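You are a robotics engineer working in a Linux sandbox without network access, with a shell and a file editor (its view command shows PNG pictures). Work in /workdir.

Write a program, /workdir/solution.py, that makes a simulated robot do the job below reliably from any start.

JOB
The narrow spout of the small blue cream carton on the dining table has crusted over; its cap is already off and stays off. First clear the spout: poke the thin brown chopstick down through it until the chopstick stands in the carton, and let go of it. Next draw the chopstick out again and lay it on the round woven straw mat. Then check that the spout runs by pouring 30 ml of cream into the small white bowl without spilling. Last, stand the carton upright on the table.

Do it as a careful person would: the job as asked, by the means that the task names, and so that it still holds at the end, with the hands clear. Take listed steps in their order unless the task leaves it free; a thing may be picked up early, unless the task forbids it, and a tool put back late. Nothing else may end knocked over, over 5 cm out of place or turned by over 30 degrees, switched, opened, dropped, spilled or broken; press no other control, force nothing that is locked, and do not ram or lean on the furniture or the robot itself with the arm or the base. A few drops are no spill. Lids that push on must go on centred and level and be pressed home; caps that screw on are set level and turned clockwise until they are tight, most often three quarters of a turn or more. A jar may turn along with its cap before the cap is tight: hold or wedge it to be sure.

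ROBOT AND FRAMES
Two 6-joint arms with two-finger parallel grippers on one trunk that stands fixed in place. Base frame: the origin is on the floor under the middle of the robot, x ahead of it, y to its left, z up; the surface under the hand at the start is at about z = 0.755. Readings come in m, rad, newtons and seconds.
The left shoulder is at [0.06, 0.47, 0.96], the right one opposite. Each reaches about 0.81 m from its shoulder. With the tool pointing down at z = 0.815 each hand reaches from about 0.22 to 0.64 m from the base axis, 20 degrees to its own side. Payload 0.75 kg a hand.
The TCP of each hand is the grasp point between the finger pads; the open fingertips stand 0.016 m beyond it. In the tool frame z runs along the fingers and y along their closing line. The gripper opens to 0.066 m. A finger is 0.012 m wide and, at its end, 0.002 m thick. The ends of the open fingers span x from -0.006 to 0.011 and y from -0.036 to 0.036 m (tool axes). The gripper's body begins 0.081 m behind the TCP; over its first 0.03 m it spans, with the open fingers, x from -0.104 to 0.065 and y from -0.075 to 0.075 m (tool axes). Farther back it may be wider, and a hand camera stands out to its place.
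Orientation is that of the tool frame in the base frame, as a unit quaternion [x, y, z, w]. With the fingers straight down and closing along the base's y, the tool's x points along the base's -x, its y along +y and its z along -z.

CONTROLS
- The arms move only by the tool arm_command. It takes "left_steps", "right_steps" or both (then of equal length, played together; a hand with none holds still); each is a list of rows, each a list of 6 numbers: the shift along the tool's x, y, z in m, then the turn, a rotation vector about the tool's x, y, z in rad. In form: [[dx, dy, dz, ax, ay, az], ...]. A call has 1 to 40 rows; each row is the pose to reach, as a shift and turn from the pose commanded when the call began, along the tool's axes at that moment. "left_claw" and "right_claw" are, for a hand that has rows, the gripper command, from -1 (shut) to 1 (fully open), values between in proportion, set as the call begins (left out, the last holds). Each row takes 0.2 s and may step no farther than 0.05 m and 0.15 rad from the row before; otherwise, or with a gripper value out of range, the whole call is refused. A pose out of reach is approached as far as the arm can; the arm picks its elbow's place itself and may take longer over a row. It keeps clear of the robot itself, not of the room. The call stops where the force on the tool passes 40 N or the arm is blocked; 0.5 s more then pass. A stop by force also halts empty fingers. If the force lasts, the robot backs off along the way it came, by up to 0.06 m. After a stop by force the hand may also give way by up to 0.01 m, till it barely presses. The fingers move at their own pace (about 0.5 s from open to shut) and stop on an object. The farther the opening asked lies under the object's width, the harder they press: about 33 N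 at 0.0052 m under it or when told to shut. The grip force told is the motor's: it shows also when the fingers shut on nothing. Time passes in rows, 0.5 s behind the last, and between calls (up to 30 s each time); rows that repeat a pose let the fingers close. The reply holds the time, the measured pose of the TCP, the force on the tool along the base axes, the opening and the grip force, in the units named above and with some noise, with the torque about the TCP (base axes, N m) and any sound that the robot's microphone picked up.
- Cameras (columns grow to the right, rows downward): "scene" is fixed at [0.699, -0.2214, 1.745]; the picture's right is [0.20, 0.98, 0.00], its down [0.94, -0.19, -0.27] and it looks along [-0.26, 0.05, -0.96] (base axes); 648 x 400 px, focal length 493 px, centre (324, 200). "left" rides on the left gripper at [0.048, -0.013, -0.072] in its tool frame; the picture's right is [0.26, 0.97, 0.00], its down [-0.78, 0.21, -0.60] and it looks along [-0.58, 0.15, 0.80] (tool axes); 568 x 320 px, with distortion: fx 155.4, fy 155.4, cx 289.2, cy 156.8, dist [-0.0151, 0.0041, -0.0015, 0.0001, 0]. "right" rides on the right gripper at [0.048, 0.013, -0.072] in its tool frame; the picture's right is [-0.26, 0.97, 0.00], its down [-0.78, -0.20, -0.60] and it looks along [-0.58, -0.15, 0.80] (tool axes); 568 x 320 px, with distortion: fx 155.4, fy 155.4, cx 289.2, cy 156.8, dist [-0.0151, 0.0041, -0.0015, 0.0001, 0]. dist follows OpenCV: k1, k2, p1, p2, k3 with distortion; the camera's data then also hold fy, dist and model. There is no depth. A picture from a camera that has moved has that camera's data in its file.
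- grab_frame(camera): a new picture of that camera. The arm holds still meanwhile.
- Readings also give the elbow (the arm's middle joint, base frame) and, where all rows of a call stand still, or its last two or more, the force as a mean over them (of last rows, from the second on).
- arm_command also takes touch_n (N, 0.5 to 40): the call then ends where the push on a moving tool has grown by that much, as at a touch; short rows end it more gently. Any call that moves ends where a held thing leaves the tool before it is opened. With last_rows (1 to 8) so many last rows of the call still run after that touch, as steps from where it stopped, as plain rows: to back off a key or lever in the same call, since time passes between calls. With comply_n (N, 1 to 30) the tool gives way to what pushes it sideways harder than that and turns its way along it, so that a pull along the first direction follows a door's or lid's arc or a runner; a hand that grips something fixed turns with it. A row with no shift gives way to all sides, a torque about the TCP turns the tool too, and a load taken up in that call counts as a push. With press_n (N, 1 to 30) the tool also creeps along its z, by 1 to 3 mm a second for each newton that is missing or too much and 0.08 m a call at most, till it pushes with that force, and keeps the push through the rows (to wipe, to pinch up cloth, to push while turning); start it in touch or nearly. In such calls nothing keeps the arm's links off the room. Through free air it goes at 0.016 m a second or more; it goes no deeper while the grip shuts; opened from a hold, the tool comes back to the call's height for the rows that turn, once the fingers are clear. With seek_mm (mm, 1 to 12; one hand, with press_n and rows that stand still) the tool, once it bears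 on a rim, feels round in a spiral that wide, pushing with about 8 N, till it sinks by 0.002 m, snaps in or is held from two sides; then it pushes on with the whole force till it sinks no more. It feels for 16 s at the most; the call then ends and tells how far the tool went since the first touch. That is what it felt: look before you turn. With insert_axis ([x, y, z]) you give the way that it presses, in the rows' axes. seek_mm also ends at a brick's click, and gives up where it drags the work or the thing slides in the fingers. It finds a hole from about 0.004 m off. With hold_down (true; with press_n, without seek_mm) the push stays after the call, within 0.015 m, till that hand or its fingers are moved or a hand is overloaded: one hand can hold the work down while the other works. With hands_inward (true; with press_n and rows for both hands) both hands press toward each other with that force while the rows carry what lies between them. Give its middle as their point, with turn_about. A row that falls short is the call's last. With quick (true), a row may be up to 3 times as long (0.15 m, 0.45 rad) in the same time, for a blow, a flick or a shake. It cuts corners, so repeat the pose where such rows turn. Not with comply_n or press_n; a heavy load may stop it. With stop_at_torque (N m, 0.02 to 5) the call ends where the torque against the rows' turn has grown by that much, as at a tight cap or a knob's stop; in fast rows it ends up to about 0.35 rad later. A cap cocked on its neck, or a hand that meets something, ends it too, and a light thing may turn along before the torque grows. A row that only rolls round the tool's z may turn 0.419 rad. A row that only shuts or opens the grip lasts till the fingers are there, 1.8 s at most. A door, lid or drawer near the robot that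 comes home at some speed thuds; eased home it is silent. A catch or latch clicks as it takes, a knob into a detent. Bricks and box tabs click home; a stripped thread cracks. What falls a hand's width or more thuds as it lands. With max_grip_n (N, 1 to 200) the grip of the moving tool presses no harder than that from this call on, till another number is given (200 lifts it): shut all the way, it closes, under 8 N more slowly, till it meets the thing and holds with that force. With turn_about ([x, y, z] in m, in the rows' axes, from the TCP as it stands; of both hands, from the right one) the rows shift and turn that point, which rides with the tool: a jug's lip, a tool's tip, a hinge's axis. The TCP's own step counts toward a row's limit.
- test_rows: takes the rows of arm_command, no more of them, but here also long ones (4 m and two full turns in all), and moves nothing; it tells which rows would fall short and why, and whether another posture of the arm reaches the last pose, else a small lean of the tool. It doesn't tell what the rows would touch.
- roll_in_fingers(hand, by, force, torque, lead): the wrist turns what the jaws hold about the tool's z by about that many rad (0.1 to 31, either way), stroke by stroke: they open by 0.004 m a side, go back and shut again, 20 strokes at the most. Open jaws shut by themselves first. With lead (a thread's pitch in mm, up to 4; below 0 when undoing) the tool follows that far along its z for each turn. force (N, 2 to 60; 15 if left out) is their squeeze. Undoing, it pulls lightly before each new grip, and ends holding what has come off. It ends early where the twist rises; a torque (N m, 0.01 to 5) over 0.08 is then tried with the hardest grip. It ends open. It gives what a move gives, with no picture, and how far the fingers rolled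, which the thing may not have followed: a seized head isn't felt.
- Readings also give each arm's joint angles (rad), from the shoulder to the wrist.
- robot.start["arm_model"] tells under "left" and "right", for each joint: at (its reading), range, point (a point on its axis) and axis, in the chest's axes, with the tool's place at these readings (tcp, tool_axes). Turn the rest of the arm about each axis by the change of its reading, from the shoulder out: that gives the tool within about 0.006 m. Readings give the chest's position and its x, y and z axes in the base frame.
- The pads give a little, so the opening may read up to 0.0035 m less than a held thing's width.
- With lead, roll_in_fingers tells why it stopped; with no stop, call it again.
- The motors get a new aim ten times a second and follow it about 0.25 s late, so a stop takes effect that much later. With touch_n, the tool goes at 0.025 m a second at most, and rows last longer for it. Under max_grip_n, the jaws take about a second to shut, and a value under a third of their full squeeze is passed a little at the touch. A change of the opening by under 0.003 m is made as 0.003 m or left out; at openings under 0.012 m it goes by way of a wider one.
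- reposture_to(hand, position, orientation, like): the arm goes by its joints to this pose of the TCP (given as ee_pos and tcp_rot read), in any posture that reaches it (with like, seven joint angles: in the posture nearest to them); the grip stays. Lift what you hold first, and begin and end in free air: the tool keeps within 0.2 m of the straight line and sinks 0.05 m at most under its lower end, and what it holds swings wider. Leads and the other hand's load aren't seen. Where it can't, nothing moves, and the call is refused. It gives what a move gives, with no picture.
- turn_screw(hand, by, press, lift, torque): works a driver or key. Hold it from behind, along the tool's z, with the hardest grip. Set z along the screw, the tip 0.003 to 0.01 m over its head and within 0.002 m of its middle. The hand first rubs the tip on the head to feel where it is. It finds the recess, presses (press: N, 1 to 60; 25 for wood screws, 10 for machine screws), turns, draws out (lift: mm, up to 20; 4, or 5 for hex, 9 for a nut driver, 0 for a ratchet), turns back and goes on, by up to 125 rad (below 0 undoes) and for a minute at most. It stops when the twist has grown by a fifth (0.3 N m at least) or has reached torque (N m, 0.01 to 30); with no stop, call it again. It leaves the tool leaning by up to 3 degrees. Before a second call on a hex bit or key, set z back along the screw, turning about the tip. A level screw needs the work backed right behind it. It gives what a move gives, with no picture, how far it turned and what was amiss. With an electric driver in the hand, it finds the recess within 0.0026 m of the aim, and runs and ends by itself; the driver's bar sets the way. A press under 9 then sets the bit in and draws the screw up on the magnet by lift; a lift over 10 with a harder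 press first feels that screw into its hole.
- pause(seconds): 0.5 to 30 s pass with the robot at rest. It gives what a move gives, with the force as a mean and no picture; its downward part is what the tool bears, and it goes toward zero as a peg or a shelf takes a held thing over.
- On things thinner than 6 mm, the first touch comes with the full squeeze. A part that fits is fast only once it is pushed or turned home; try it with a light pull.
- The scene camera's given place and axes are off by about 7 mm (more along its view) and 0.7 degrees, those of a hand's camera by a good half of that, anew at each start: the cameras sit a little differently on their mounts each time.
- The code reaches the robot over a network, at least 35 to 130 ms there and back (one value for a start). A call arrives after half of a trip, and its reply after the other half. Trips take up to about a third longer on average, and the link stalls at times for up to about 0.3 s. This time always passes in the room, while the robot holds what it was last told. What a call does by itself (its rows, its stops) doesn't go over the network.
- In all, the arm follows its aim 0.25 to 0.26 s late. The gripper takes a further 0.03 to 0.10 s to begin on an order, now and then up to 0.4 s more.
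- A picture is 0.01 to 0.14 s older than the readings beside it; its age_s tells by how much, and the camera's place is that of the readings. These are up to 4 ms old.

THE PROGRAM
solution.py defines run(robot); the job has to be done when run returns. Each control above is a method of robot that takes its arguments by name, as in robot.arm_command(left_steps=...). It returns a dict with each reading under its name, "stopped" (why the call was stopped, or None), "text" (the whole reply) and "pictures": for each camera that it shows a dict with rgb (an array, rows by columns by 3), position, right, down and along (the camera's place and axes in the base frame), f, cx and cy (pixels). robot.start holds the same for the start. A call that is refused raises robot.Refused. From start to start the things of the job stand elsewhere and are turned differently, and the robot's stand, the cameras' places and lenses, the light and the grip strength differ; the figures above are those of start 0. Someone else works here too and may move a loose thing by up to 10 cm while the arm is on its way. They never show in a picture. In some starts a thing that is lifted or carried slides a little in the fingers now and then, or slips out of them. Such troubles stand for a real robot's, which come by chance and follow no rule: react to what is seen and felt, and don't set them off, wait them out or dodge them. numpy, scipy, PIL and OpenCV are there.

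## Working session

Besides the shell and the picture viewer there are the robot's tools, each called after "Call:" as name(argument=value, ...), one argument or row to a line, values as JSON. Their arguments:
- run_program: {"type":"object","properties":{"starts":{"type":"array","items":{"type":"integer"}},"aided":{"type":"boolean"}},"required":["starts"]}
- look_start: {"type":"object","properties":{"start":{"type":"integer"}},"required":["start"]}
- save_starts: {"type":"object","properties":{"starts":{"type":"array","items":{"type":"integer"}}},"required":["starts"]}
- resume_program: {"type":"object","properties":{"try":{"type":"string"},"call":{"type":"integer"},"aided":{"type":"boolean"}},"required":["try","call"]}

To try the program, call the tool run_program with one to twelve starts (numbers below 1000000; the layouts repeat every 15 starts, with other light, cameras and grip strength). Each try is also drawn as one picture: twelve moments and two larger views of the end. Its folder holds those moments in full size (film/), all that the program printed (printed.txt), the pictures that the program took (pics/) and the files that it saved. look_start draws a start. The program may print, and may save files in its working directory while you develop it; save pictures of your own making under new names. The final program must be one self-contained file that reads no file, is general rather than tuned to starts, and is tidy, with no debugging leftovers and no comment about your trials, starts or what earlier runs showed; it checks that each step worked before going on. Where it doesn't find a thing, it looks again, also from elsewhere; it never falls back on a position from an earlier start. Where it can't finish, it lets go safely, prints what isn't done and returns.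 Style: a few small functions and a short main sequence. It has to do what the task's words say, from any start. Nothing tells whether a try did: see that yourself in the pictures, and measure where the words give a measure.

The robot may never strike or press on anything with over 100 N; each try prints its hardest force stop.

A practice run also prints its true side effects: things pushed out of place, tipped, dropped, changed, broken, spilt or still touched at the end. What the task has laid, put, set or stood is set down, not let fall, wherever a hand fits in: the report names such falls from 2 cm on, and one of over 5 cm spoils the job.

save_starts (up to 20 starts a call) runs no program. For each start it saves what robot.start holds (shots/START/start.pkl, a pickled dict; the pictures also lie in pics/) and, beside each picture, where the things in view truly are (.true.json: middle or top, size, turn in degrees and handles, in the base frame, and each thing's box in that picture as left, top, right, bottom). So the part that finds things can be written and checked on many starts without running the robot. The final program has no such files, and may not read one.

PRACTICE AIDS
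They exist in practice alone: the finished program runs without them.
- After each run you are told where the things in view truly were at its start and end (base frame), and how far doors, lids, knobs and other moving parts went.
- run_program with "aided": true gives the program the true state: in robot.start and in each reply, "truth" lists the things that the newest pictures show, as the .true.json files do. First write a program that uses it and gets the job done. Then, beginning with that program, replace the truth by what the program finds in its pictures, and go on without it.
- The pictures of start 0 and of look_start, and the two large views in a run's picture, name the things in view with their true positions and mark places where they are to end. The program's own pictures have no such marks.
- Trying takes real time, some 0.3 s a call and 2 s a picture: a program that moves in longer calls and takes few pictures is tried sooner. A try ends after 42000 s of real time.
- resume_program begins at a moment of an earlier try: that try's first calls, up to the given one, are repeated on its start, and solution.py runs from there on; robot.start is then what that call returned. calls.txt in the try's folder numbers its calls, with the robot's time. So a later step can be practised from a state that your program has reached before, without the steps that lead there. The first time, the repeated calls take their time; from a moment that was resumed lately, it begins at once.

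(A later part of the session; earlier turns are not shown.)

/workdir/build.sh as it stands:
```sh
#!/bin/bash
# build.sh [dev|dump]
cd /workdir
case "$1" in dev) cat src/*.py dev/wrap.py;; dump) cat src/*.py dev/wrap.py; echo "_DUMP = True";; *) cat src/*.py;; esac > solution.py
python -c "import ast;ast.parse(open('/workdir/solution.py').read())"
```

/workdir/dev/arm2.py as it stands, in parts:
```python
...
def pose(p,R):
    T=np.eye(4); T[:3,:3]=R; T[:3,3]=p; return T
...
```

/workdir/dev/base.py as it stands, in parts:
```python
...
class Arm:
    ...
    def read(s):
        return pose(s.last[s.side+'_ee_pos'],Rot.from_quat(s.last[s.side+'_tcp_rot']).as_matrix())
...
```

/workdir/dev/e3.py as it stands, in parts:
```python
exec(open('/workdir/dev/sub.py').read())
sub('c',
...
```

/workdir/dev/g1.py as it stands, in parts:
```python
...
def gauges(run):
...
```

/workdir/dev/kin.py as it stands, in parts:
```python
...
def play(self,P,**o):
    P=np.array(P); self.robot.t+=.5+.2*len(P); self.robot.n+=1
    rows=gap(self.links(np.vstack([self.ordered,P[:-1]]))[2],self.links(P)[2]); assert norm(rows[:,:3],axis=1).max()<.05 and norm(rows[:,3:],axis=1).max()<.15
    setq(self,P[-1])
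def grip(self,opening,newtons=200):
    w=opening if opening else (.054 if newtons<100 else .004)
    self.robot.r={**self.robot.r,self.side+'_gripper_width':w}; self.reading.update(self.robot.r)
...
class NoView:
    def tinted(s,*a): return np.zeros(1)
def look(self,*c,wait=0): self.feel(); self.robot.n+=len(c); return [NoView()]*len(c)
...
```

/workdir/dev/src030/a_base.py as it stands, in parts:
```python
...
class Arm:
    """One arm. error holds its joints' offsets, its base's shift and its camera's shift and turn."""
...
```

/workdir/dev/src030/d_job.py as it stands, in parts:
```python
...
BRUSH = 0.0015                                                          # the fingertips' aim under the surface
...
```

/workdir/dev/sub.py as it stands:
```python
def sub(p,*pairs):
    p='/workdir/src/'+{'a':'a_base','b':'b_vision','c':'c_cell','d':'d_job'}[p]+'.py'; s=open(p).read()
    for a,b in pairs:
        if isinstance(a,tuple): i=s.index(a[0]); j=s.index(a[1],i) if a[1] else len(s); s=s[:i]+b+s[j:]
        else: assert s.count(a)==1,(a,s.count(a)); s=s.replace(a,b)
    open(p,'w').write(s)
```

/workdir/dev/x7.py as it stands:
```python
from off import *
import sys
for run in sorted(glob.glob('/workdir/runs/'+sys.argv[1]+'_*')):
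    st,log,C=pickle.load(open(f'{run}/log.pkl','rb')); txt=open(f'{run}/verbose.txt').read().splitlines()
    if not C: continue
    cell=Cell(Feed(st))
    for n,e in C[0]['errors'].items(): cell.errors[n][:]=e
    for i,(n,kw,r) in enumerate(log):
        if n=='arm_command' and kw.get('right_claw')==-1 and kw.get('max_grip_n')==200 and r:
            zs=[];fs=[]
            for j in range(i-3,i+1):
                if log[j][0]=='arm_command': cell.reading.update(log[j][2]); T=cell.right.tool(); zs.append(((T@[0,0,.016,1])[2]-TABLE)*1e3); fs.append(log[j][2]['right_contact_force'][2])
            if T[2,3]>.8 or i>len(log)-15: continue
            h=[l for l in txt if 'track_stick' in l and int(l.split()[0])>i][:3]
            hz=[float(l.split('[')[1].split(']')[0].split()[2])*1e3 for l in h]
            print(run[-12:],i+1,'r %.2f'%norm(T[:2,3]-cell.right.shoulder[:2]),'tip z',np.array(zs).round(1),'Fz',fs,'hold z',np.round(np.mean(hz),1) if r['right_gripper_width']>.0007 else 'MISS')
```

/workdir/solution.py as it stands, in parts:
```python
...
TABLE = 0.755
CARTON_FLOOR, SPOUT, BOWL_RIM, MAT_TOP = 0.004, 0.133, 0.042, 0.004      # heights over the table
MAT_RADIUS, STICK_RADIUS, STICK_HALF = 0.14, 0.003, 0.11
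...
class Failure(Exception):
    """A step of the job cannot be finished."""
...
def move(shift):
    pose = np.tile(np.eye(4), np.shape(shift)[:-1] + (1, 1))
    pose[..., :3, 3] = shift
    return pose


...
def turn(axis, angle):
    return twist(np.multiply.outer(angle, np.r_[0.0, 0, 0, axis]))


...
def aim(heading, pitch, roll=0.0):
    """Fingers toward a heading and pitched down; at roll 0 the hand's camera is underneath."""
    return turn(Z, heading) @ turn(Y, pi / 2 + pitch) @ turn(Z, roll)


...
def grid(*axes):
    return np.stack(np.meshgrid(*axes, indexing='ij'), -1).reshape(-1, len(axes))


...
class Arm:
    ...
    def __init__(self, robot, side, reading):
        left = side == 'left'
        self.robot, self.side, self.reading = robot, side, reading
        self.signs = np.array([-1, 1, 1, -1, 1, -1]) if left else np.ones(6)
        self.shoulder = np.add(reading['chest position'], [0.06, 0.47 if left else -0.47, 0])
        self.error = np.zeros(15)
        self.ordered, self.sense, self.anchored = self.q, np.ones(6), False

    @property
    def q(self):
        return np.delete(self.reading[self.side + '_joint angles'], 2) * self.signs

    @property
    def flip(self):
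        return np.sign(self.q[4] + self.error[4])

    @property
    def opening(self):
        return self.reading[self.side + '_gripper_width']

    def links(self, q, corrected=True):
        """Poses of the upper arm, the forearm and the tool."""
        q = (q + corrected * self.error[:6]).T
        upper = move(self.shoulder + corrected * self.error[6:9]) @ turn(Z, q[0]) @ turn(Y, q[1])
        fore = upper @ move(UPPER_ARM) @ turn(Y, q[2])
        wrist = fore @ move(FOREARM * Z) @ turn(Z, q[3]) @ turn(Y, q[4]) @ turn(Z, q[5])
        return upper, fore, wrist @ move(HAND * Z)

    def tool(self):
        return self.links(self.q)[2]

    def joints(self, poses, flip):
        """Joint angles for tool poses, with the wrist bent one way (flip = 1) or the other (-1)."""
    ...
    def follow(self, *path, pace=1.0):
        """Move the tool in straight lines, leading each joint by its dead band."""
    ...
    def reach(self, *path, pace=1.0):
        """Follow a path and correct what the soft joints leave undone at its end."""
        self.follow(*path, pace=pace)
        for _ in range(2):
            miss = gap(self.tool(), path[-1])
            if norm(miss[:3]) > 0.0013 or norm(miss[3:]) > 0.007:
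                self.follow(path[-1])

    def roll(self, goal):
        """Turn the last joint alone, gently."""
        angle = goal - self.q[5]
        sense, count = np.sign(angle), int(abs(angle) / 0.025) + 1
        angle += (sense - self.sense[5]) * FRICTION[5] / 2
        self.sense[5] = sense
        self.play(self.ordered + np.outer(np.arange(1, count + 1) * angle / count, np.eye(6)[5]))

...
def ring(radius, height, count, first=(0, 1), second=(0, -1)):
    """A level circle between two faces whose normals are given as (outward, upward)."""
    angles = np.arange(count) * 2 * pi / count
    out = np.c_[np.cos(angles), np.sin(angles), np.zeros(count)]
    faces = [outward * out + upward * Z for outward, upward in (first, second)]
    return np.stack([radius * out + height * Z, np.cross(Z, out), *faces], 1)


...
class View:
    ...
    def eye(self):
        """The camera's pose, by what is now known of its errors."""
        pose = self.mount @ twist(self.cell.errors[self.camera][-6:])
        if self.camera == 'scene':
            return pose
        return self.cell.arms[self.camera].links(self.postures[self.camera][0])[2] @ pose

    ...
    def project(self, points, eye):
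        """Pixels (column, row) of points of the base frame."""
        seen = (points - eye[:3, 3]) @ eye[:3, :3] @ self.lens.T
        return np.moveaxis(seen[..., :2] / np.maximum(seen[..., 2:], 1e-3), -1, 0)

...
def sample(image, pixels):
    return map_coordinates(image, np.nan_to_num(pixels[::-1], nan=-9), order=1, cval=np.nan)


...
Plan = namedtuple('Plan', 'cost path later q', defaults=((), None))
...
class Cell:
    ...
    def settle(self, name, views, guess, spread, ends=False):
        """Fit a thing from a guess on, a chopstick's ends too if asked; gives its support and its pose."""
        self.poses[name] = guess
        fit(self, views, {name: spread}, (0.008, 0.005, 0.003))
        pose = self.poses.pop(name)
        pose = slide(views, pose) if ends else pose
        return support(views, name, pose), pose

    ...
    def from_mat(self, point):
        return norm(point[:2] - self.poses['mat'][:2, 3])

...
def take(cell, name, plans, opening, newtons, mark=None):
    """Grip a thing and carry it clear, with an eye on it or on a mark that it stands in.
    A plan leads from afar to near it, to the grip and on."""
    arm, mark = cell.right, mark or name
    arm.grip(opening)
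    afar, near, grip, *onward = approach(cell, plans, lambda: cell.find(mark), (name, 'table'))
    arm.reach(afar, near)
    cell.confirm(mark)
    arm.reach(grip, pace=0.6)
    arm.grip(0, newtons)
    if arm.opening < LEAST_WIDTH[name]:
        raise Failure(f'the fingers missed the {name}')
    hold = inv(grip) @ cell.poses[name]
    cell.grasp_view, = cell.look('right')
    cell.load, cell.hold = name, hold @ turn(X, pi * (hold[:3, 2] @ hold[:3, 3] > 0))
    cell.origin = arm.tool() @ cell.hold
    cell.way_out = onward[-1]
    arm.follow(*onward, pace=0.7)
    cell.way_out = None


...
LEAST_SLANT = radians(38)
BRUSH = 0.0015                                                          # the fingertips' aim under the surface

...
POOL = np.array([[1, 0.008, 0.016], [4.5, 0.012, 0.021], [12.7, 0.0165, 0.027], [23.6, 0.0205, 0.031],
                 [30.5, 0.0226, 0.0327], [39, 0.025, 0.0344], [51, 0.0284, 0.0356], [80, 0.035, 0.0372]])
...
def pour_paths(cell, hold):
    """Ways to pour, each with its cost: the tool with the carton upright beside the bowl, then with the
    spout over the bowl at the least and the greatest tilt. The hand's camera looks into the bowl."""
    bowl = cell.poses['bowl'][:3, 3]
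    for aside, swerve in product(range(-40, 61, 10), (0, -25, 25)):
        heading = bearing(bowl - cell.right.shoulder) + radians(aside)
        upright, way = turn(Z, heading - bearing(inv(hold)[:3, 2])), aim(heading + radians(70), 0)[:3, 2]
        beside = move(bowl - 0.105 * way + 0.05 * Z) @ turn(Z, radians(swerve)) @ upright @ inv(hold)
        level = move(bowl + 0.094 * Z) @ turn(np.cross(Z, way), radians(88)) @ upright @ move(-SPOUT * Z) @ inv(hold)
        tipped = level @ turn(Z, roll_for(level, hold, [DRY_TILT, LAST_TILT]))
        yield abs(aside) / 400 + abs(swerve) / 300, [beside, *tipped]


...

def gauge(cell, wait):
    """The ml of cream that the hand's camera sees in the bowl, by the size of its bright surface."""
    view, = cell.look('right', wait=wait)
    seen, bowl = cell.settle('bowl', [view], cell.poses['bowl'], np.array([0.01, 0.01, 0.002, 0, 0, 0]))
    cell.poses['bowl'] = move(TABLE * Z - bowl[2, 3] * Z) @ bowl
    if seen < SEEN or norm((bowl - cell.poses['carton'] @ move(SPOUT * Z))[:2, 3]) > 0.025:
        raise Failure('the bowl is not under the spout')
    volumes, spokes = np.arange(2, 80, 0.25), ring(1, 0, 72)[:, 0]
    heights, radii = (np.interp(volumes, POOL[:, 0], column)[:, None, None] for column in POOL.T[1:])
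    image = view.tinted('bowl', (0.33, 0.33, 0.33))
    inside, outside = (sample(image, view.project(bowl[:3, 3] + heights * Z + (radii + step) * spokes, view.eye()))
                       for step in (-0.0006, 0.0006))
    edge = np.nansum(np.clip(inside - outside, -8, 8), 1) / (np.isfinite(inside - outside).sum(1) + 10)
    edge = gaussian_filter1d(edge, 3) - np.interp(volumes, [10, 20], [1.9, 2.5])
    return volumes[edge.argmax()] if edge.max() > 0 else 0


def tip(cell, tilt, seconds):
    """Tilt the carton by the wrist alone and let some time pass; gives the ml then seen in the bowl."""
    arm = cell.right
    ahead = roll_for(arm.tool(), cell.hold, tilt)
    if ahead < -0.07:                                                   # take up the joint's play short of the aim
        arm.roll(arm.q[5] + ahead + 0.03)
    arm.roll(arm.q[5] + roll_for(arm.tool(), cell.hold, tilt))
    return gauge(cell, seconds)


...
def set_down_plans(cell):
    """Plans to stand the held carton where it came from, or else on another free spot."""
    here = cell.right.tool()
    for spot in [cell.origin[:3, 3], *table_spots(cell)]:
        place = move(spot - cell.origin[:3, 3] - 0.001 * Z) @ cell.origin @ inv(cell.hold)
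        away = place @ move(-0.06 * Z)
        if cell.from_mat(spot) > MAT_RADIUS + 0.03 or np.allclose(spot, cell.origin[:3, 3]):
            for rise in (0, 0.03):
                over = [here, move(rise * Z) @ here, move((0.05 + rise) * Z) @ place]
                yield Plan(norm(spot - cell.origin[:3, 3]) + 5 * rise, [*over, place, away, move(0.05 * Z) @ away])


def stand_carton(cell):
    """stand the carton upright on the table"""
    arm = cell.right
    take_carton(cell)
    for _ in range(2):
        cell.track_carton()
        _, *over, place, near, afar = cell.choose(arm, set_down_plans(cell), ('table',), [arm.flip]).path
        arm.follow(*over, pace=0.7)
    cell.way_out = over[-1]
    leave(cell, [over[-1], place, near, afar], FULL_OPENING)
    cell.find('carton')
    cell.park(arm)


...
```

```bash
cd /workdir && export OMP_NUM_THREADS=1 OPENBLAS_NUM_THREADS=1 && python - <<'E'
exec(open('dev/sub.py').read())
sub('a',
("""    def links(self, q, corrected=True):
""","""    @property
    def upthrust(self):
        return self.reading[self.side + '_contact_force'][2]

    def links(self, q, corrected=True):
"""),
("""    def roll(self, goal):
""","""    def land(self, pose):
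        \"\"\"Go down to a pose at the table: farther while the tool is too high, and back if it presses hard.\"\"\"
        self.follow(pose, pace=0.6)
        for _ in range(2):
            if self.tool()[2, 3] > pose[2, 3] + 0.002 and self.upthrust < 15:
                self.follow(pose)
        for _ in range(4):
            if self.upthrust > 20:
                self.play(self.joints(move([0.0015 * Z]) @ self.links(self.ordered)[2], self.flip))

    def roll(self, goal):
"""))
sub('d',
("""    arm.reach(grip, pace=0.6)
""","""    if grip[2, 3] < TABLE + 0.03:
        arm.land(grip)
    else:
        arm.reach(grip, pace=0.6)
"""),
("BRUSH = 0.0015 ","BRUSH = 0.001  "),
(("def gauge(cell, wait):","def tip(cell"),'''def pool_ml(view, bowl):
    """The ml of cream in the bowl, by the size of its bright surface, which may show a little off centre."""
    volumes, spokes = np.arange(2, 80, 0.5), ring(1, 0, 72)[:, 0]
    heights, radii = (np.interp(volumes, POOL[:, 0], column)[:, None, None] for column in POOL.T[1:])
    shifts = 0.0007 * grid(range(-2, 3), range(-2, 3), [0])
    centres, image = bowl[:3, 3] + shifts[:, None, None] + heights * Z, view.tinted('bowl', (0.33, 0.33, 0.33))
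    inside, outside = (sample(image, view.project(centres + (radii + step) * spokes, view.eye()))
                       for step in (-0.0006, 0.0006))
    edge = np.nansum(np.clip(inside - outside, -8, 8), -1) / (np.isfinite(inside - outside).sum(-1) + 10)
    edge = (gaussian_filter1d(edge, 1.5) - 500 * norm(shifts, axis=1, keepdims=True)).max(0)
    edge -= np.interp(volumes, [10, 20], [1.9, 2.5])
    return volumes[edge.argmax()] if edge.max() > 0 else 0


def gauge(cell, wait):
    """The ml of cream that the hand's camera sees in the bowl, which has to be under the spout."""
    view, = cell.look('right', wait=wait)
    seen, bowl = cell.settle('bowl', [view], cell.poses['bowl'], np.array([0.01, 0.01, 0.002, 0, 0, 0]))
    cell.poses['bowl'] = move(TABLE * Z - bowl[2, 3] * Z) @ bowl
    if seen < 0 or norm((bowl - cell.poses['carton'] @ move(SPOUT * Z))[:2, 3]) > 0.025:
        raise Failure('the bowl is not under the spout')
    return pool_ml(view, bowl)


'''),
("""        level = move(bowl + 0.094 * Z) @ turn(np.cross(Z, way), radians(88)) @ upright @ move(-SPOUT * Z) @ inv(hold)
""","""        spout = move(bowl + 0.094 * Z - 0.003 * np.cross(way, Z))
        level = spout @ turn(np.cross(Z, way), radians(88)) @ upright @ move(-SPOUT * Z) @ inv(hold)
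"""),
(("""        if cell.from_mat(spot) > MAT_RADIUS + 0.03 or np.allclose""","""

def stand_carton"""),"""        elsewhere = norm(spot - cell.origin[:3, 3])
        if cell.from_mat(spot) > MAT_RADIUS + 0.03 or not elsewhere:
            for rise in (0, 0.03):
                over = [here, move(rise * Z) @ here, move((0.05 + rise) * Z) @ place]
                yield Plan(0.6 * (elsewhere > 0) + elsewhere + 5 * rise, [*over, place, away, move(0.05 * Z) @ away])
"""))
E
./build.sh; awk 'length>120' solution.py; cd dev; grep -n "contact_force\|reading\[" kin.py | head; cat > g6.py <<'E'
from g1 import *
for run in ['031_start104','024_start46','029_start67','029_start57','029_start71']:
    last=None; out=[]; ts=[]
    for cell,v in gauges('/workdir/runs/'+run):
        if last is not None and norm(last[:2,3]-cell.poses['bowl'][:2,3])<.012: cell.poses['bowl']=last
        seen,bowl=cell.settle('bowl',[v],cell.poses['bowl'],np.array([.01,.01,.002,0,0,0])); last=move(TABLE*Z-bowl[2,3]*Z)@bowl
        t=time.process_time(); out.append('%.0f:%.1f'%(v.tilt,pool_ml(v,bowl))); ts.append(time.process_time()-t)
    print(run,' '.join(out[10:]),'cpu %.2f'%np.mean(ts))
print(np.cross(aim(radians(70),0)[:3,2],Z))
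E
timeout 500 python g6.py
```

```text
031_start104 81:0.0 82:0.0 84:0.0 86:0.0 87:2.0 88:7.5 88:5.0 88:8.0 88:9.0 82:14.5 78:14.0 90:26.5 90:30.0 90:32.0 90:28.5 83:28.5 79:27.0 66:26.5 cpu 0.04
024_start46 81:0.0 82:0.0 84:0.0 86:0.0 87:0.0 88:2.0 90:10.0 92:19.0 92:23.5 92:26.5 84:31.0 66:31.0 cpu 0.05
029_start67 81:0.0 82:0.0 84:0.0 86:0.0 87:2.0 88:15.0 88:16.5 82:27.5 78:27.0 66:24.5 cpu 0.05
029_start57 81:0.0 82:0.0 84:0.0 86:0.0 87:0.0 88:2.0 90:9.0 90:11.5 90:23.5 83:21.0 79:21.0 91:28.0 84:26.0 80:25.5 91:29.5 84:27.5 80:27.5 66:27.5 cpu 0.05
029_start71 81:0.0 82:0.0 84:0.0 86:0.0 87:2.0 88:5.5 88:9.0 88:11.0 88:11.5 82:16.5 78:21.0 90:27.0 82:25.5 78:24.0 90:30.0 83:28.0 79:28.5 66:28.5 cpu 0.05
[ 0.94 -0.34  0.  ]
```

```bash
cd /workdir/dev && export OMP_NUM_THREADS=1 OPENBLAS_NUM_THREADS=1 && grep -n "gripper_width" kin.py | cut -c1-260; timeout 400 python kin.py 2>&1 | tail -16 | cut -c1-200
```

```text
19:    self.robot.r={**self.robot.r,self.side+'_gripper_width':w}; self.reading.update(self.robot.r)
0 ok t 301 n 216 cpu 3.2 r0.00 r0.00 r0.17 r0.02 l0.26 l0.41 r0.02 l0.26 l0.41 l0.26 l0.41 l0.26 l0.41 r0.07 r0.07 r0.00 r0.00 r0.05 r0.05 r0.10 r0.05 r0.05 r0.15 r0.00
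1 ok t 270 n 212 cpu 3.0 r0.00 r0.00 r0.14 r0.02 l0.18 l0.51 r0.02 l0.10 l0.51 l0.10 l0.51 l0.10 l0.51 r0.20 r0.20 r0.00 r0.00 r0.10 r0.10 r0.30 r0.10 r0.15 r0.00
2 ok t 287 n 212 cpu 4.0 r0.00 r0.00 r0.13 r0.02 l0.07 l0.00 r0.02 l0.07 l0.00 l0.07 l0.00 l0.07 l0.00 r0.03 r0.03 r0.04 r0.04 r0.10 r0.10 r0.30 r0.10 r0.15 r0.00
3 ok t 299 n 212 cpu 2.8 r0.00 r0.00 r0.18 r0.02 l0.00 l0.00 r0.02 l0.00 l0.00 l0.00 l0.00 l0.00 l0.00 r0.03 r0.03 r0.00 r0.00 r0.05 r0.05 r0.07 r0.05 r0.15 r0.00
4 ok t 266 n 212 cpu 2.9 r0.00 r0.00 r0.10 r0.02 l0.51 l0.83 r0.02 l0.51 l0.83 l0.51 l0.83 l0.51 l0.83 r0.03 r0.03 r0.00 r0.00 r0.10 r0.10 r0.10 r0.10 r0.00 r0.00
5 ok t 275 n 212 cpu 2.7 r0.00 r0.00 r0.24 r0.15 l0.26 l0.59 r0.15 l0.26 l0.58 l0.26 l0.58 l0.26 l0.58 r0.03 r0.03 r0.00 r0.00 r0.05 r0.05 r0.25 r0.05 r0.15 r0.00
6 ok t 281 n 212 cpu 2.8 r0.00 r0.00 r0.52 r0.02 l0.39 l0.46 r0.02 l0.39 l0.46 l0.39 l0.46 l0.39 l0.46 r0.03 r0.03 r0.00 r0.00 r0.05 r0.05 r0.05 r0.05 r0.00 r0.00
7 ok t 293 n 212 cpu 2.7 r0.00 r0.00 r0.28 r0.02 l0.00 l0.00 r0.02 l0.00 l0.00 l0.00 l0.00 l0.00 l0.00 r0.03 r0.03 r0.25 r0.25 r0.07 r0.07 r0.28 r0.07 r0.15 r0.00
8 ok t 293 n 212 cpu 2.5 r0.00 r0.00 r0.89 r0.02 l0.00 l0.07 r0.02 l0.00 l0.07 l0.00 l0.07 l0.00 l0.07 r0.03 r0.03 r0.00 r0.00 r0.05 r0.05 r0.05 r0.05 r0.00 r0.00
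9 ok t 267 n 212 cpu 2.6 r0.00 r0.00 r0.38 r0.02 l0.30 l0.46 r0.02 l0.34 l0.46 l0.34 l0.46 l0.34 l0.46 r0.03 r0.03 r0.00 r0.00 r0.05 r0.05 r0.25 r0.05 r0.15 r0.00
10 ok t 277 n 212 cpu 2.7 r0.00 r0.00 r0.62 r0.02 l0.34 l0.34 r0.02 l0.34 l0.34 l0.34 l0.34 l0.34 l0.34 r0.03 r0.03 r0.00 r0.00 r0.05 r0.05 r0.25 r0.05 r0.15 r0.00
11 ok t 273 n 212 cpu 3.2 r0.00 r0.00 r0.95 r0.02 l0.16 l0.34 r0.02 l0.18 l0.35 l0.18 l0.35 l0.18 l0.35 r0.03 r0.03 r0.04 r0.04 r0.05 r0.05 r0.25 r0.05 r0.15 r0.00
12 ok t 267 n 212 cpu 3.0 r0.00 r0.00 r0.59 r0.02 l0.51 l0.63 r0.02 l0.51 l0.58 l0.51 l0.58 l0.51 l0.58 r0.03 r0.03 r0.04 r0.04 r0.08 r0.08 r0.08 r0.08 r0.00 r0.00
13 ok t 273 n 212 cpu 2.8 r0.00 r0.00 r0.09 r0.02 l0.10 l0.41 r0.02 l0.10 l0.43 l0.10 l0.43 l0.10 l0.43 r0.03 r0.03 r0.26 r0.26 r0.11 r0.11 r0.31 r0.11 r0.15 r0.00
14 ok t 282 n 212 cpu 2.8 r0.00 r0.00 r0.07 r0.02 l0.26 l0.46 r0.02 l0.26 l0.46 l0.26 l0.46 l0.26 l0.46 r0.03 r0.03 r0.02 r0.02 r0.05 r0.05 r0.25 r0.05 r0.15 r0.00
```

```bash
cd /workdir && cp -r src dev/src033 && ./build.sh dump
```

```text
(no output)
```

Call:
resume_program(
  try="030_start110",
  call=123,
  aided=true,
)

```text
start 110: the program ran to its end; ended at 706 s after 379 calls; force stops 0; side effects: ramekin tipped; spilled 29 ml or g; ramekin was pushed out of place; ramekin is still touched; something was spilt; picture: runs/033_start110/film.png
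truly, at the start (base frame, m): chopstick middle [0.426, -0.356, 0.758], turned 101.0 degrees; cream carton top [0.626, -0.139, 0.759], turned -83.0 degrees; woven place mat middle [0.543, 0.159, 0.757], turned -114.0 degrees; heavy cream carton middle [0.626, -0.139, 0.821], turned -83.0 degrees; ramekin middle [0.574, -0.245, 0.776], turned 178.0 degrees; dining table top [0.55, -0.15, 0.755], turned 90.0 degrees
truly, at the end (base frame, m): chopstick middle [0.542, 0.156, 0.762], turned 129.0 degrees; cream carton top [0.628, -0.14, 0.759], turned -84.0 degrees; woven place mat middle [0.543, 0.159, 0.757], turned -114.0 degrees; heavy cream carton middle [0.628, -0.14, 0.821], turned -84.0 degrees; ramekin middle [0.428, -0.23, 1.429], turned -140.0 degrees; dining table top [0.55, -0.15, 0.755], turned 90.0 degrees
Done, with about 28 ml of cream in the bowl.
```

```bash
cd /workdir/dev && export OMP_NUM_THREADS=1 OPENBLAS_NUM_THREADS=1 && timeout 300 python x7.py 033; cd .. && diff -r src dev/src033 && tail -2 solution.py | cut -c1-80
```

```text
033_start110 118 r 0.28 tip z [0.6 0.6] Fz [17.6, 15.7] hold z 12.9
    arm.play(arm.sweep(arm.ordered, goal)); cell.robot.pause(seconds=8); _say('d
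_DUMP = True
```

Call:
run_program(
  starts=[74,75,77,78,79,80,81,82,83,84,85,86],
  aided=true,
)

```text
start 74: the program ran to its end; ended at 555 s after 403 calls; force stops 0; side effects: ramekin tipped; spilled 34 ml or g; ramekin was pushed out of place; ramekin is still touched; something was spilt; picture: runs/034_start74/film.png
truly, at the start (base frame, m): chopstick middle [0.48, -0.311, 0.758], turned -178.0 degrees; woven place mat middle [0.63, 0.089, 0.757], turned 63.0 degrees; heavy cream carton middle [0.548, -0.175, 0.821], turned 97.0 degrees; ramekin middle [0.647, -0.193, 0.776], turned -70.0 degrees; dining table top [0.6, -0.15, 0.755], turned 90.0 degrees; lid middle [0.55, -0.42, 0.76], turned 90.0 degrees
truly, at the end (base frame, m): chopstick middle [0.626, 0.082, 0.762], turned 120.0 degrees; cream carton top [0.548, -0.174, 0.759], turned 97.0 degrees; woven place mat middle [0.63, 0.089, 0.757], turned 63.0 degrees; heavy cream carton middle [0.548, -0.174, 0.821], turned 97.0 degrees; ramekin middle [0.585, -0.526, 1.293], turned 92.0 degrees; dining table top [0.6, -0.15, 0.755], turned 90.0 degrees
Done, with about 32 ml of cream in the bowl.

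start 75: the program ran to its end; ended at 516 s after 371 calls; force stops 0; side effects: ramekin tipped; spilled 28 ml or g; ramekin was pushed out of place; ramekin is still touched; something was spilt; picture: runs/034_start75/film.png
truly, at the start (base frame, m): chopstick middle [0.433, -0.293, 0.758], turned 137.0 degrees; cream carton top [0.531, -0.181, 0.759], turned 91.0 degrees; woven place mat middle [0.505, 0.043, 0.757], turned -36.0 degrees; heavy cream carton middle [0.531, -0.181, 0.821], turned 91.0 degrees; ramekin middle [0.636, -0.379, 0.776], turned -65.0 degrees; dining table top [0.6, -0.15, 0.755], turned 90.0 degrees; lid middle [0.55, -0.42, 0.76], turned 90.0 degrees
truly, at the end (base frame, m): chopstick middle [0.507, 0.041, 0.762], turned 119.0 degrees; cream carton top [0.532, -0.179, 0.759], turned 91.0 degrees; woven place mat middle [0.505, 0.043, 0.757], turned -36.0 degrees; heavy cream carton middle [0.532, -0.179, 0.821], turned 91.0 degrees; ramekin middle [0.43, -0.22, 1.391], turned 104.0 degrees; dining table top [0.6, -0.15, 0.755], turned 90.0 degrees
Done, with about 28 ml of cream in the bowl.

start 77: the program ran to its end; ended at 670 s after 453 calls; force stops 0; side effects: ramekin tipped; spilled 30 ml or g; ramekin was pushed out of place; ramekin is still touched; something was spilt; picture: runs/034_start77/film.png
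truly, at the start (base frame, m): chopstick middle [0.436, -0.341, 0.758], turned 167.0 degrees; cream carton top [0.377, -0.183, 0.759], turned -92.0 degrees; woven place mat middle [0.55, 0.165, 0.757], turned 7.0 degrees; heavy cream carton middle [0.377, -0.183, 0.821], turned -92.0 degrees; ramekin middle [0.611, -0.295, 0.776], turned -111.0 degrees; dining table top [0.55, -0.15, 0.755], turned 90.0 degrees; lid middle [0.5, -0.42, 0.76], turned 90.0 degrees
truly, at the end (base frame, m): chopstick middle [0.54, 0.149, 0.762], turned 161.0 degrees; cream carton top [0.377, -0.183, 0.759], turned -92.0 degrees; woven place mat middle [0.55, 0.165, 0.757], turned 7.0 degrees; heavy cream carton middle [0.377, -0.183, 0.821], turned -92.0 degrees; ramekin middle [0.445, -0.253, 1.424], turned 164.0 degrees; dining table top [0.55, -0.15, 0.755], turned 90.0 degrees
185 FAILURE poke_spout the chopstick misses the spout
Setback: the chopstick misses the spout.
Done, with about 28 ml of cream in the bowl.

start 78: the program ran to its end; ended at 599 s after 396 calls; force stops 0; side effects: ramekin tipped; spilled 32 ml or g; ramekin was pushed out of place; ramekin is still touched; something was spilt; picture: runs/034_start78/film.png
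truly, at the start (base frame, m): chopstick middle [0.426, -0.323, 0.758], turned 158.0 degrees; cream carton top [0.405, -0.111, 0.759], turned -177.0 degrees; woven place mat middle [0.524, 0.1, 0.757], turned 72.0 degrees; heavy cream carton middle [0.405, -0.111, 0.821], turned -177.0 degrees; ramekin middle [0.612, -0.315, 0.776], turned -8.0 degrees; dining table top [0.55, -0.15, 0.755], turned 90.0 degrees; lid middle [0.5, -0.42, 0.76], turned 90.0 degrees
truly, at the end (base frame, m): chopstick middle [0.526, 0.1, 0.762], turned -71.0 degrees; cream carton top [0.407, -0.108, 0.759], turned -178.0 degrees; woven place mat middle [0.524, 0.1, 0.757], turned 72.0 degrees; heavy cream carton middle [0.407, -0.108, 0.821], turned -178.0 degrees; ramekin middle [0.454, -0.269, 1.432], turned 27.0 degrees; dining table top [0.55, -0.15, 0.755], turned 90.0 degrees
Done, with about 32 ml of cream in the bowl.

start 79: the program ran to its end; ended at 522 s after 370 calls; force stops 0; side effects: ramekin tipped; spilled 30 ml or g; ramekin was pushed out of place; ramekin is still touched; something was spilt; picture: runs/034_start79/film.png
truly, at the start (base frame, m): chopstick middle [0.444, -0.207, 0.758], turned 70.0 degrees; cream carton top [0.663, -0.183, 0.759], turned 138.0 degrees; woven place mat middle [0.583, 0.13, 0.757], turned 131.0 degrees; heavy cream carton middle [0.663, -0.183, 0.821], turned 138.0 degrees; ramekin middle [0.439, -0.332, 0.776], turned 79.0 degrees; dining table top [0.6, -0.15, 0.755], turned 90.0 degrees; lid middle [0.55, -0.42, 0.76], turned 90.0 degrees
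truly, at the end (base frame, m): chopstick middle [0.58, 0.121, 0.762], turned 150.0 degrees; cream carton top [0.664, -0.184, 0.759], turned 137.0 degrees; woven place mat middle [0.582, 0.13, 0.757], turned 130.0 degrees; heavy cream carton middle [0.664, -0.184, 0.821], turned 137.0 degrees; ramekin middle [0.472, -0.337, 1.459], turned 113.0 degrees; dining table top [0.6, -0.15, 0.755], turned 90.0 degrees
Done, with about 30 ml of cream in the bowl.

start 80: the program ran to its end; ended at 582 s after 421 calls; force stops 0; side effects: ramekin tipped; spilled 32 ml or g; ramekin was pushed out of place; ramekin is still touched; something was spilt; picture: runs/034_start80/film.png
truly, at the start (base frame, m): chopstick middle [0.426, -0.356, 0.758], turned 101.0 degrees; cream carton top [0.626, -0.139, 0.759], turned -83.0 degrees; woven place mat middle [0.543, 0.159, 0.757], turned -114.0 degrees; heavy cream carton middle [0.626, -0.139, 0.821], turned -83.0 degrees; ramekin middle [0.574, -0.245, 0.776], turned 178.0 degrees; dining table top [0.55, -0.15, 0.755], turned 90.0 degrees; lid middle [0.5, -0.42, 0.76], turned 90.0 degrees; juice jug middle [0.797, -0.14, 0.82], turned 30.0 degrees
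truly, at the end (base frame, m): chopstick middle [0.542, 0.159, 0.762], turned 130.0 degrees; cream carton top [0.627, -0.139, 0.759], turned -84.0 degrees; woven place mat middle [0.543, 0.159, 0.757], turned -114.0 degrees; heavy cream carton middle [0.627, -0.139, 0.821], turned -84.0 degrees; ramekin middle [0.427, -0.227, 1.427], turned -149.0 degrees; dining table top [0.55, -0.15, 0.755], turned 90.0 degrees
118 FAILURE poke_spout the stick has been moved
Setback: the stick has been moved.
Done, with about 30 ml of cream in the bowl.

start 81: the program ran to its end; ended at 536 s after 374 calls; force stops 0; side effects: ramekin tipped; spilled 28 ml or g; ramekin was pushed out of place; ramekin is still touched; something was spilt; picture: runs/034_start81/film.png
truly, at the start (base frame, m): chopstick middle [0.362, -0.304, 0.758], turned 173.0 degrees; woven place mat middle [0.477, 0.023, 0.757], turned -60.0 degrees; heavy cream carton middle [0.491, -0.232, 0.821], turned 4.0 degrees; ramekin middle [0.655, -0.299, 0.776], turned -3.0 degrees; dining table top [0.55, -0.2, 0.755], turned 90.0 degrees; lid middle [0.5, -0.47, 0.76], turned 90.0 degrees
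truly, at the end (base frame, m): chopstick middle [0.48, 0.025, 0.762], turned 120.0 degrees; cream carton top [0.49, -0.232, 0.759], turned 4.0 degrees; woven place mat middle [0.477, 0.023, 0.757], turned -60.0 degrees; heavy cream carton middle [0.49, -0.232, 0.821], turned 4.0 degrees; ramekin middle [0.555, -0.272, 1.388], turned 13.0 degrees; dining table top [0.55, -0.2, 0.755], turned 90.0 degrees
Done, with about 28 ml of cream in the bowl.

start 82: the program ran to its end; ended at 573 s after 397 calls; force stops 0; side effects: ramekin tipped; spilled 28 ml or g; ramekin was pushed out of place; ramekin is still touched; something was spilt; picture: runs/034_start82/film.png
truly, at the start (base frame, m): chopstick middle [0.445, -0.234, 0.758], turned -108.0 degrees; cream carton top [0.439, -0.134, 0.759], turned 53.0 degrees; woven place mat middle [0.574, 0.18, 0.757], turned -75.0 degrees; heavy cream carton middle [0.439, -0.134, 0.821], turned 53.0 degrees; ramekin middle [0.4, -0.351, 0.776], turned -154.0 degrees; dining table top [0.55, -0.15, 0.755], turned 90.0 degrees; lid middle [0.5, -0.42, 0.76], turned 90.0 degrees
truly, at the end (base frame, m): chopstick middle [0.558, 0.154, 0.762], turned 130.0 degrees; cream carton top [0.397, -0.103, 0.759], turned 54.0 degrees; woven place mat middle [0.574, 0.18, 0.757], turned -75.0 degrees; heavy cream carton middle [0.397, -0.103, 0.821], turned 54.0 degrees; ramekin middle [0.466, -0.353, 1.466], turned 11.0 degrees; dining table top [0.55, -0.15, 0.755], turned 90.0 degrees
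Done, with about 27 ml of cream in the bowl.

start 83: the program ran to its end; ended at 576 s after 395 calls; force stops 0; side effects: ramekin tipped; spilled 33 ml or g; ramekin was pushed out of place; ramekin is still touched; something was spilt; picture: runs/034_start83/film.png
truly, at the start (base frame, m): chopstick middle [0.398, -0.224, 0.758], turned -5.0 degrees; cream carton top [0.454, -0.145, 0.759], turned -178.0 degrees; woven place mat middle [0.488, 0.06, 0.757], turned -133.0 degrees; heavy cream carton middle [0.454, -0.145, 0.821], turned -178.0 degrees; ramekin middle [0.643, -0.256, 0.776], turned 17.0 degrees; dining table top [0.55, -0.1, 0.755], turned 90.0 degrees; lid middle [0.5, -0.37, 0.76], turned 90.0 degrees
truly, at the end (base frame, m): chopstick middle [0.489, 0.063, 0.762], turned -60.0 degrees; cream carton top [0.454, -0.144, 0.759], turned -178.0 degrees; woven place mat middle [0.488, 0.06, 0.757], turned -133.0 degrees; heavy cream carton middle [0.454, -0.144, 0.821], turned -178.0 degrees; ramekin middle [0.543, -0.257, 1.4], turned 9.0 degrees; dining table top [0.55, -0.1, 0.755], turned 90.0 degrees
Done, with about 32 ml of cream in the bowl.

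start 84: the program ran to its end; ended at 589 s after 426 calls; force stops 0; side effects: ramekin tipped; spilled 29 ml or g; ramekin was pushed out of place; ramekin is still touched; something was spilt; picture: runs/034_start84/film.png
truly, at the start (base frame, m): chopstick middle [0.376, -0.336, 0.758], turned 42.0 degrees; cream carton top [0.551, -0.179, 0.759], turned 174.0 degrees; woven place mat middle [0.553, 0.105, 0.757], turned 19.0 degrees; heavy cream carton middle [0.551, -0.179, 0.821], turned 174.0 degrees; ramekin middle [0.609, -0.309, 0.776], turned 128.0 degrees; dining table top [0.55, -0.15, 0.755], turned 90.0 degrees; lid middle [0.5, -0.42, 0.76], turned 90.0 degrees
truly, at the end (base frame, m): chopstick middle [0.554, 0.105, 0.762], turned 159.0 degrees; cream carton top [0.55, -0.177, 0.759], turned 173.0 degrees; woven place mat middle [0.553, 0.105, 0.757], turned 19.0 degrees; heavy cream carton middle [0.55, -0.177, 0.821], turned 173.0 degrees; ramekin middle [0.509, -0.548, 1.379], turned -101.0 degrees; dining table top [0.55, -0.15, 0.755], turned 90.0 degrees
118 FAILURE poke_spout the stick has been moved
Setback: the stick has been moved.
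Done, with about 27 ml of cream in the bowl.

start 85: the program ran to its end; ended at 537 s after 387 calls; force stops 0; side effects: ramekin tipped; spilled 31 ml or g; ramekin was pushed out of place; ramekin is still touched; something was spilt; picture: runs/034_start85/film.png
truly, at the start (base frame, m): chopstick middle [0.341, -0.356, 0.758], turned 23.0 degrees; woven place mat middle [0.554, 0.073, 0.757], turned 137.0 degrees; heavy cream carton middle [0.467, -0.223, 0.821], turned -180.0 degrees; ramekin middle [0.518, -0.368, 0.776], turned 123.0 degrees; dining table top [0.5, -0.2, 0.755], turned 90.0 degrees; lid middle [0.45, -0.47, 0.76], turned 90.0 degrees
truly, at the end (base frame, m): chopstick middle [0.562, 0.074, 0.762], turned 117.0 degrees; cream carton top [0.469, -0.22, 0.759], turned 179.0 degrees; woven place mat middle [0.554, 0.073, 0.757], turned 137.0 degrees; heavy cream carton middle [0.469, -0.22, 0.821], turned 179.0 degrees; ramekin middle [0.497, -0.383, 1.454], turned 71.0 degrees; dining table top [0.5, -0.2, 0.755], turned 90.0 degrees
Done, with about 31 ml of cream in the bowl.

start 86: the program ran to its end; ended at 514 s after 375 calls; force stops 0; side effects: ramekin tipped; spilled 31 ml or g; ramekin was pushed out of place; ramekin is still touched; something was spilt; picture: runs/034_start86/film.png
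truly, at the start (base frame, m): chopstick middle [0.363, -0.267, 0.758], turned -27.0 degrees; woven place mat middle [0.564, 0.144, 0.757], turned -29.0 degrees; heavy cream carton middle [0.53, -0.149, 0.821], turned -81.0 degrees; ramekin middle [0.648, -0.297, 0.776], turned -142.0 degrees; lid middle [0.5, -0.42, 0.76], turned 90.0 degrees
truly, at the end (base frame, m): chopstick middle [0.565, 0.139, 0.762], turned 129.0 degrees; cream carton top [0.532, -0.153, 0.759], turned -82.0 degrees; woven place mat middle [0.563, 0.145, 0.757], turned -30.0 degrees; heavy cream carton middle [0.532, -0.153, 0.821], turned -82.0 degrees; ramekin middle [0.552, -0.269, 1.393], turned 168.0 degrees; dining table top [0.55, -0.15, 0.755], turned 90.0 degrees
Done, with about 30 ml of cream in the bowl.
```

```bash
cd /workdir && export OMP_NUM_THREADS=1 OPENBLAS_NUM_THREADS=1 && ./build.sh; cd dev; timeout 300 python x7.py 034; grep -n "choose\|track_carton\|settle carton\|DONE" ../runs/034_start82/verbose.txt | tail -32 | cut -c1-150; grep -n "watch_spout\|FAILURE\|thread" ../runs/034_start77/verbose.txt | cut -c1-190
```

```text
/034_start74 120 r 0.43 tip z [0.7 0.3] Fz [5.0, 6.7] hold z 12.0
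/034_start75 119 r 0.33 tip z [ 0.3 -0.4] Fz [16.9, 14.7] hold z 15.5
/034_start77 119 r 0.35 tip z [-0.5 -0.8] Fz [5.6, 10.1] hold z 15.2
/034_start78 119 r 0.46 tip z [ 0.1 -0.4] Fz [9.5, 10.7] hold z 13.4
/034_start79 121 r 0.42 tip z [ 1.1  0.7 -1. ] Fz [8.7, 12.2, 9.7] hold z 12.6
/034_start80 152 r 0.37 tip z [-0.1 -0.1] Fz [9.1, 10.5] hold z 12.1
/034_start81 120 r 0.31 tip z [-1.4 -2. ] Fz [6.4, 9.3] hold z 13.8
/034_start82 121 r 0.51 tip z [ 1.5  0.2 -0.3] Fz [4.9, 7.8, 7.3] hold z 13.2
/034_start83 125 r 0.36 tip z [-0.1 -0.1] Fz [13.8, 14.8] hold z 12.8
/034_start84 154 r 0.33 tip z [ 0.3 -1. ] Fz [6.9, 6.3] hold z 14.2
/034_start85 119 r 0.31 tip z [-1.3 -1. ] Fz [9.7, 7.4] hold z 22.8
/034_start86 118 r 0.45 tip z [ 0.3 -0.2] Fz [11.9, 8.7] hold z 15.1
86:209 choose right cost 0.07 q [ 0.58  0.03  1.81 -2.72 -0.74 -0.73]
87:214 settle carton 0.86 [ 0.4412 -0.1352  0.755 ] z [0. 0. 1.] err [ 2. -1.  0.] tilt 0
88:214 settle carton 0.86 [ 0.4412 -0.1352  0.755 ] z [0. 0. 1.] err [ 2. -1.  1.] tilt 0
89:214 choose right cost 0.07 q [ 0.58  0.03  1.81 -2.72 -0.74 -0.73]
90:221 settle carton 0.84 [ 0.4412 -0.1356  0.755 ] z [0. 0. 1.] err [ 2. -2.  0.] tilt 0
91:221 settle carton 0.84 [ 0.4412 -0.1356  0.755 ] z [0. 0. 1.] err [ 2. -2.  1.] tilt 0
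96:230 choose right cost 0.25 q [ 0.99  0.91  0.99 -0.55  0.44  0.69]
102:238 choose right cost 0.25 q [ 0.98  0.91  0.98 -0.51  0.46  0.65]
105:249 lay_stick DONE t 381
106:253 settle carton 0.88 [ 0.4415 -0.1355  0.755 ] z [0. 0. 1.] err [ 2. -2.  0.] tilt 0
107:253 settle carton 0.88 [ 0.4415 -0.1355  0.755 ] z [0. 0. 1.] err [ 2. -2.  1.] tilt 0
110:258 choose right cost 0.07 q [ 1.22  0.8   1.3  -1.2   1.67 -0.99]
111:263 settle carton 0.82 [ 0.4415 -0.1353  0.755 ] z [0. 0. 1.] err [ 3. -1.  0.] tilt 0
112:263 settle carton 0.82 [ 0.4414 -0.1353  0.755 ] z [0. 0. 1.] err [ 2. -1.  1.] tilt 0
113:263 choose right cost 0.07 q [ 1.22  0.81  1.3  -1.2   1.67 -0.99]
114:270 settle carton 0.66 [ 0.4414 -0.1356  0.755 ] z [0. 0. 1.] err [ 2. -2.  0.] tilt 0
115:270 settle carton 0.66 [ 0.4414 -0.1356  0.755 ] z [0. 0. 1.] err [ 2. -2.  1.] tilt 0
119:281 track_carton hold [-0.0966  0.      0.0259] [ 0.9659  0.     -0.2588] err [ 3. -2. -0.] tilt 0
120:281 choose right cost 0.28 q [ 1.1   0.8   1.39 -1.26  1.56 -0.95]
123:288 track_carton hold [-0.0948  0.      0.0448] [ 0.928   0.     -0.3726] err [14. -3. -3.] tilt 2
124:288 choose right cost 0.05 q [ 0.58  0.08  2.94 -2.35  1.25 -0.09]
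150:368 pour_cream DONE t 516
151:370 track_carton hold [-0.0827  0.      0.0825] [ 0.7739  0.     -0.6333] err [32. -1. -9.] tilt 3
152:370 choose right cost 0.15 q [ 0.21 -0.16  2.94 -2.86  0.86 -0.13]
153:373 track_carton hold [-0.0638  0.      0.0687] [ 0.7426  0.     -0.6697] err [ 21. -15.   4.] tilt 22
154:373 choose right cost 0.00 q [ 1.05  0.59  1.34 -0.87  1.43 -1.24]
155:384 settle carton -0.26 [ 0.4366 -0.1335  0.7605] z [-0.   -0.01  1.  ] err [ 40. -31.   6.] tilt 0
156:384 settle carton 0.88 [ 0.3985 -0.1048  0.755 ] z [0. 0. 1.] err [ 2. -2.  1.] tilt 0
157:388 settle carton 0.89 [ 0.3987 -0.1048  0.755 ] z [0. 0. 1.] err [ 2. -2.  1.] tilt 0
158:388 settle carton 0.89 [ 0.3986 -0.1048  0.755 ] z [0. 0. 1.] err [ 2. -2.  1.] tilt 0
159:389 stand_carton DONE t 548
160:390 choose right cost 0.00 q [ 0.21  0.1   2.12  0.03  0.76 -0.15]
29:132 watch_spout miss 0.0009 est [ 1.9  2.2 36.6] true [ 1.  2. 35.] hold [0.085  0.002  0.0155] [-1.      0.008   0.0017]
39:142 watch_spout miss 0.0030 est [-2.8 -0.5 13.3] true [-3. -1. 13.] hold [0.0851 0.0012 0.015 ] [-1.      0.0075  0.0039]
48:153 watch_spout miss 0.0029 est [-2.  -0.5  7.6] true [-2. -1.  7.] hold [0.085  0.0015 0.015 ] [-1.      0.0061  0.0009]
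57:164 watch_spout miss 0.0046 est [-4.1 -0.2 14.4] true [-5. -1. 11.] hold [0.083  0.0014 0.0153] [-1.      0.0047  0.0025]
66:174 watch_spout miss 0.0043 est [-4.4 -0.  11.1] true [-5. -1. 11.] hold [0.085  0.0014 0.0153] [-1.      0.0058  0.0023]
75:185 watch_spout miss 0.0035 est [-3.1 -2.1 11.1] true [-4. -3. 11.] hold [0.0871 0.0015 0.0153] [-1.      0.0031  0.0041]
76:185 FAILURE poke_spout the chopstick misses the spout
86:197 watch_spout miss 0.0024 est [-0.7 -0.8 46.5] true [-1. -1. 45.] hold [0.0851 0.0024 0.015 ] [-0.9999  0.0107  0.0029]
96:208 watch_spout miss 0.0016 est [ 2.5 -0.6  8.4] true [3. 0. 9.] hold [0.0851 0.0014 0.0144] [-0.9999  0.0097  0.0041]
105:217 watch_spout miss 0.0003 est [  1.5  -0.2 -24. ] true [  1.  -1. -26.] hold [0.0831 0.0013 0.0145] [-1.      0.0073  0.0028]
106:217 thread_stick in -0.0240 miss 0.0003 true [  1.  -1. -26.]
```

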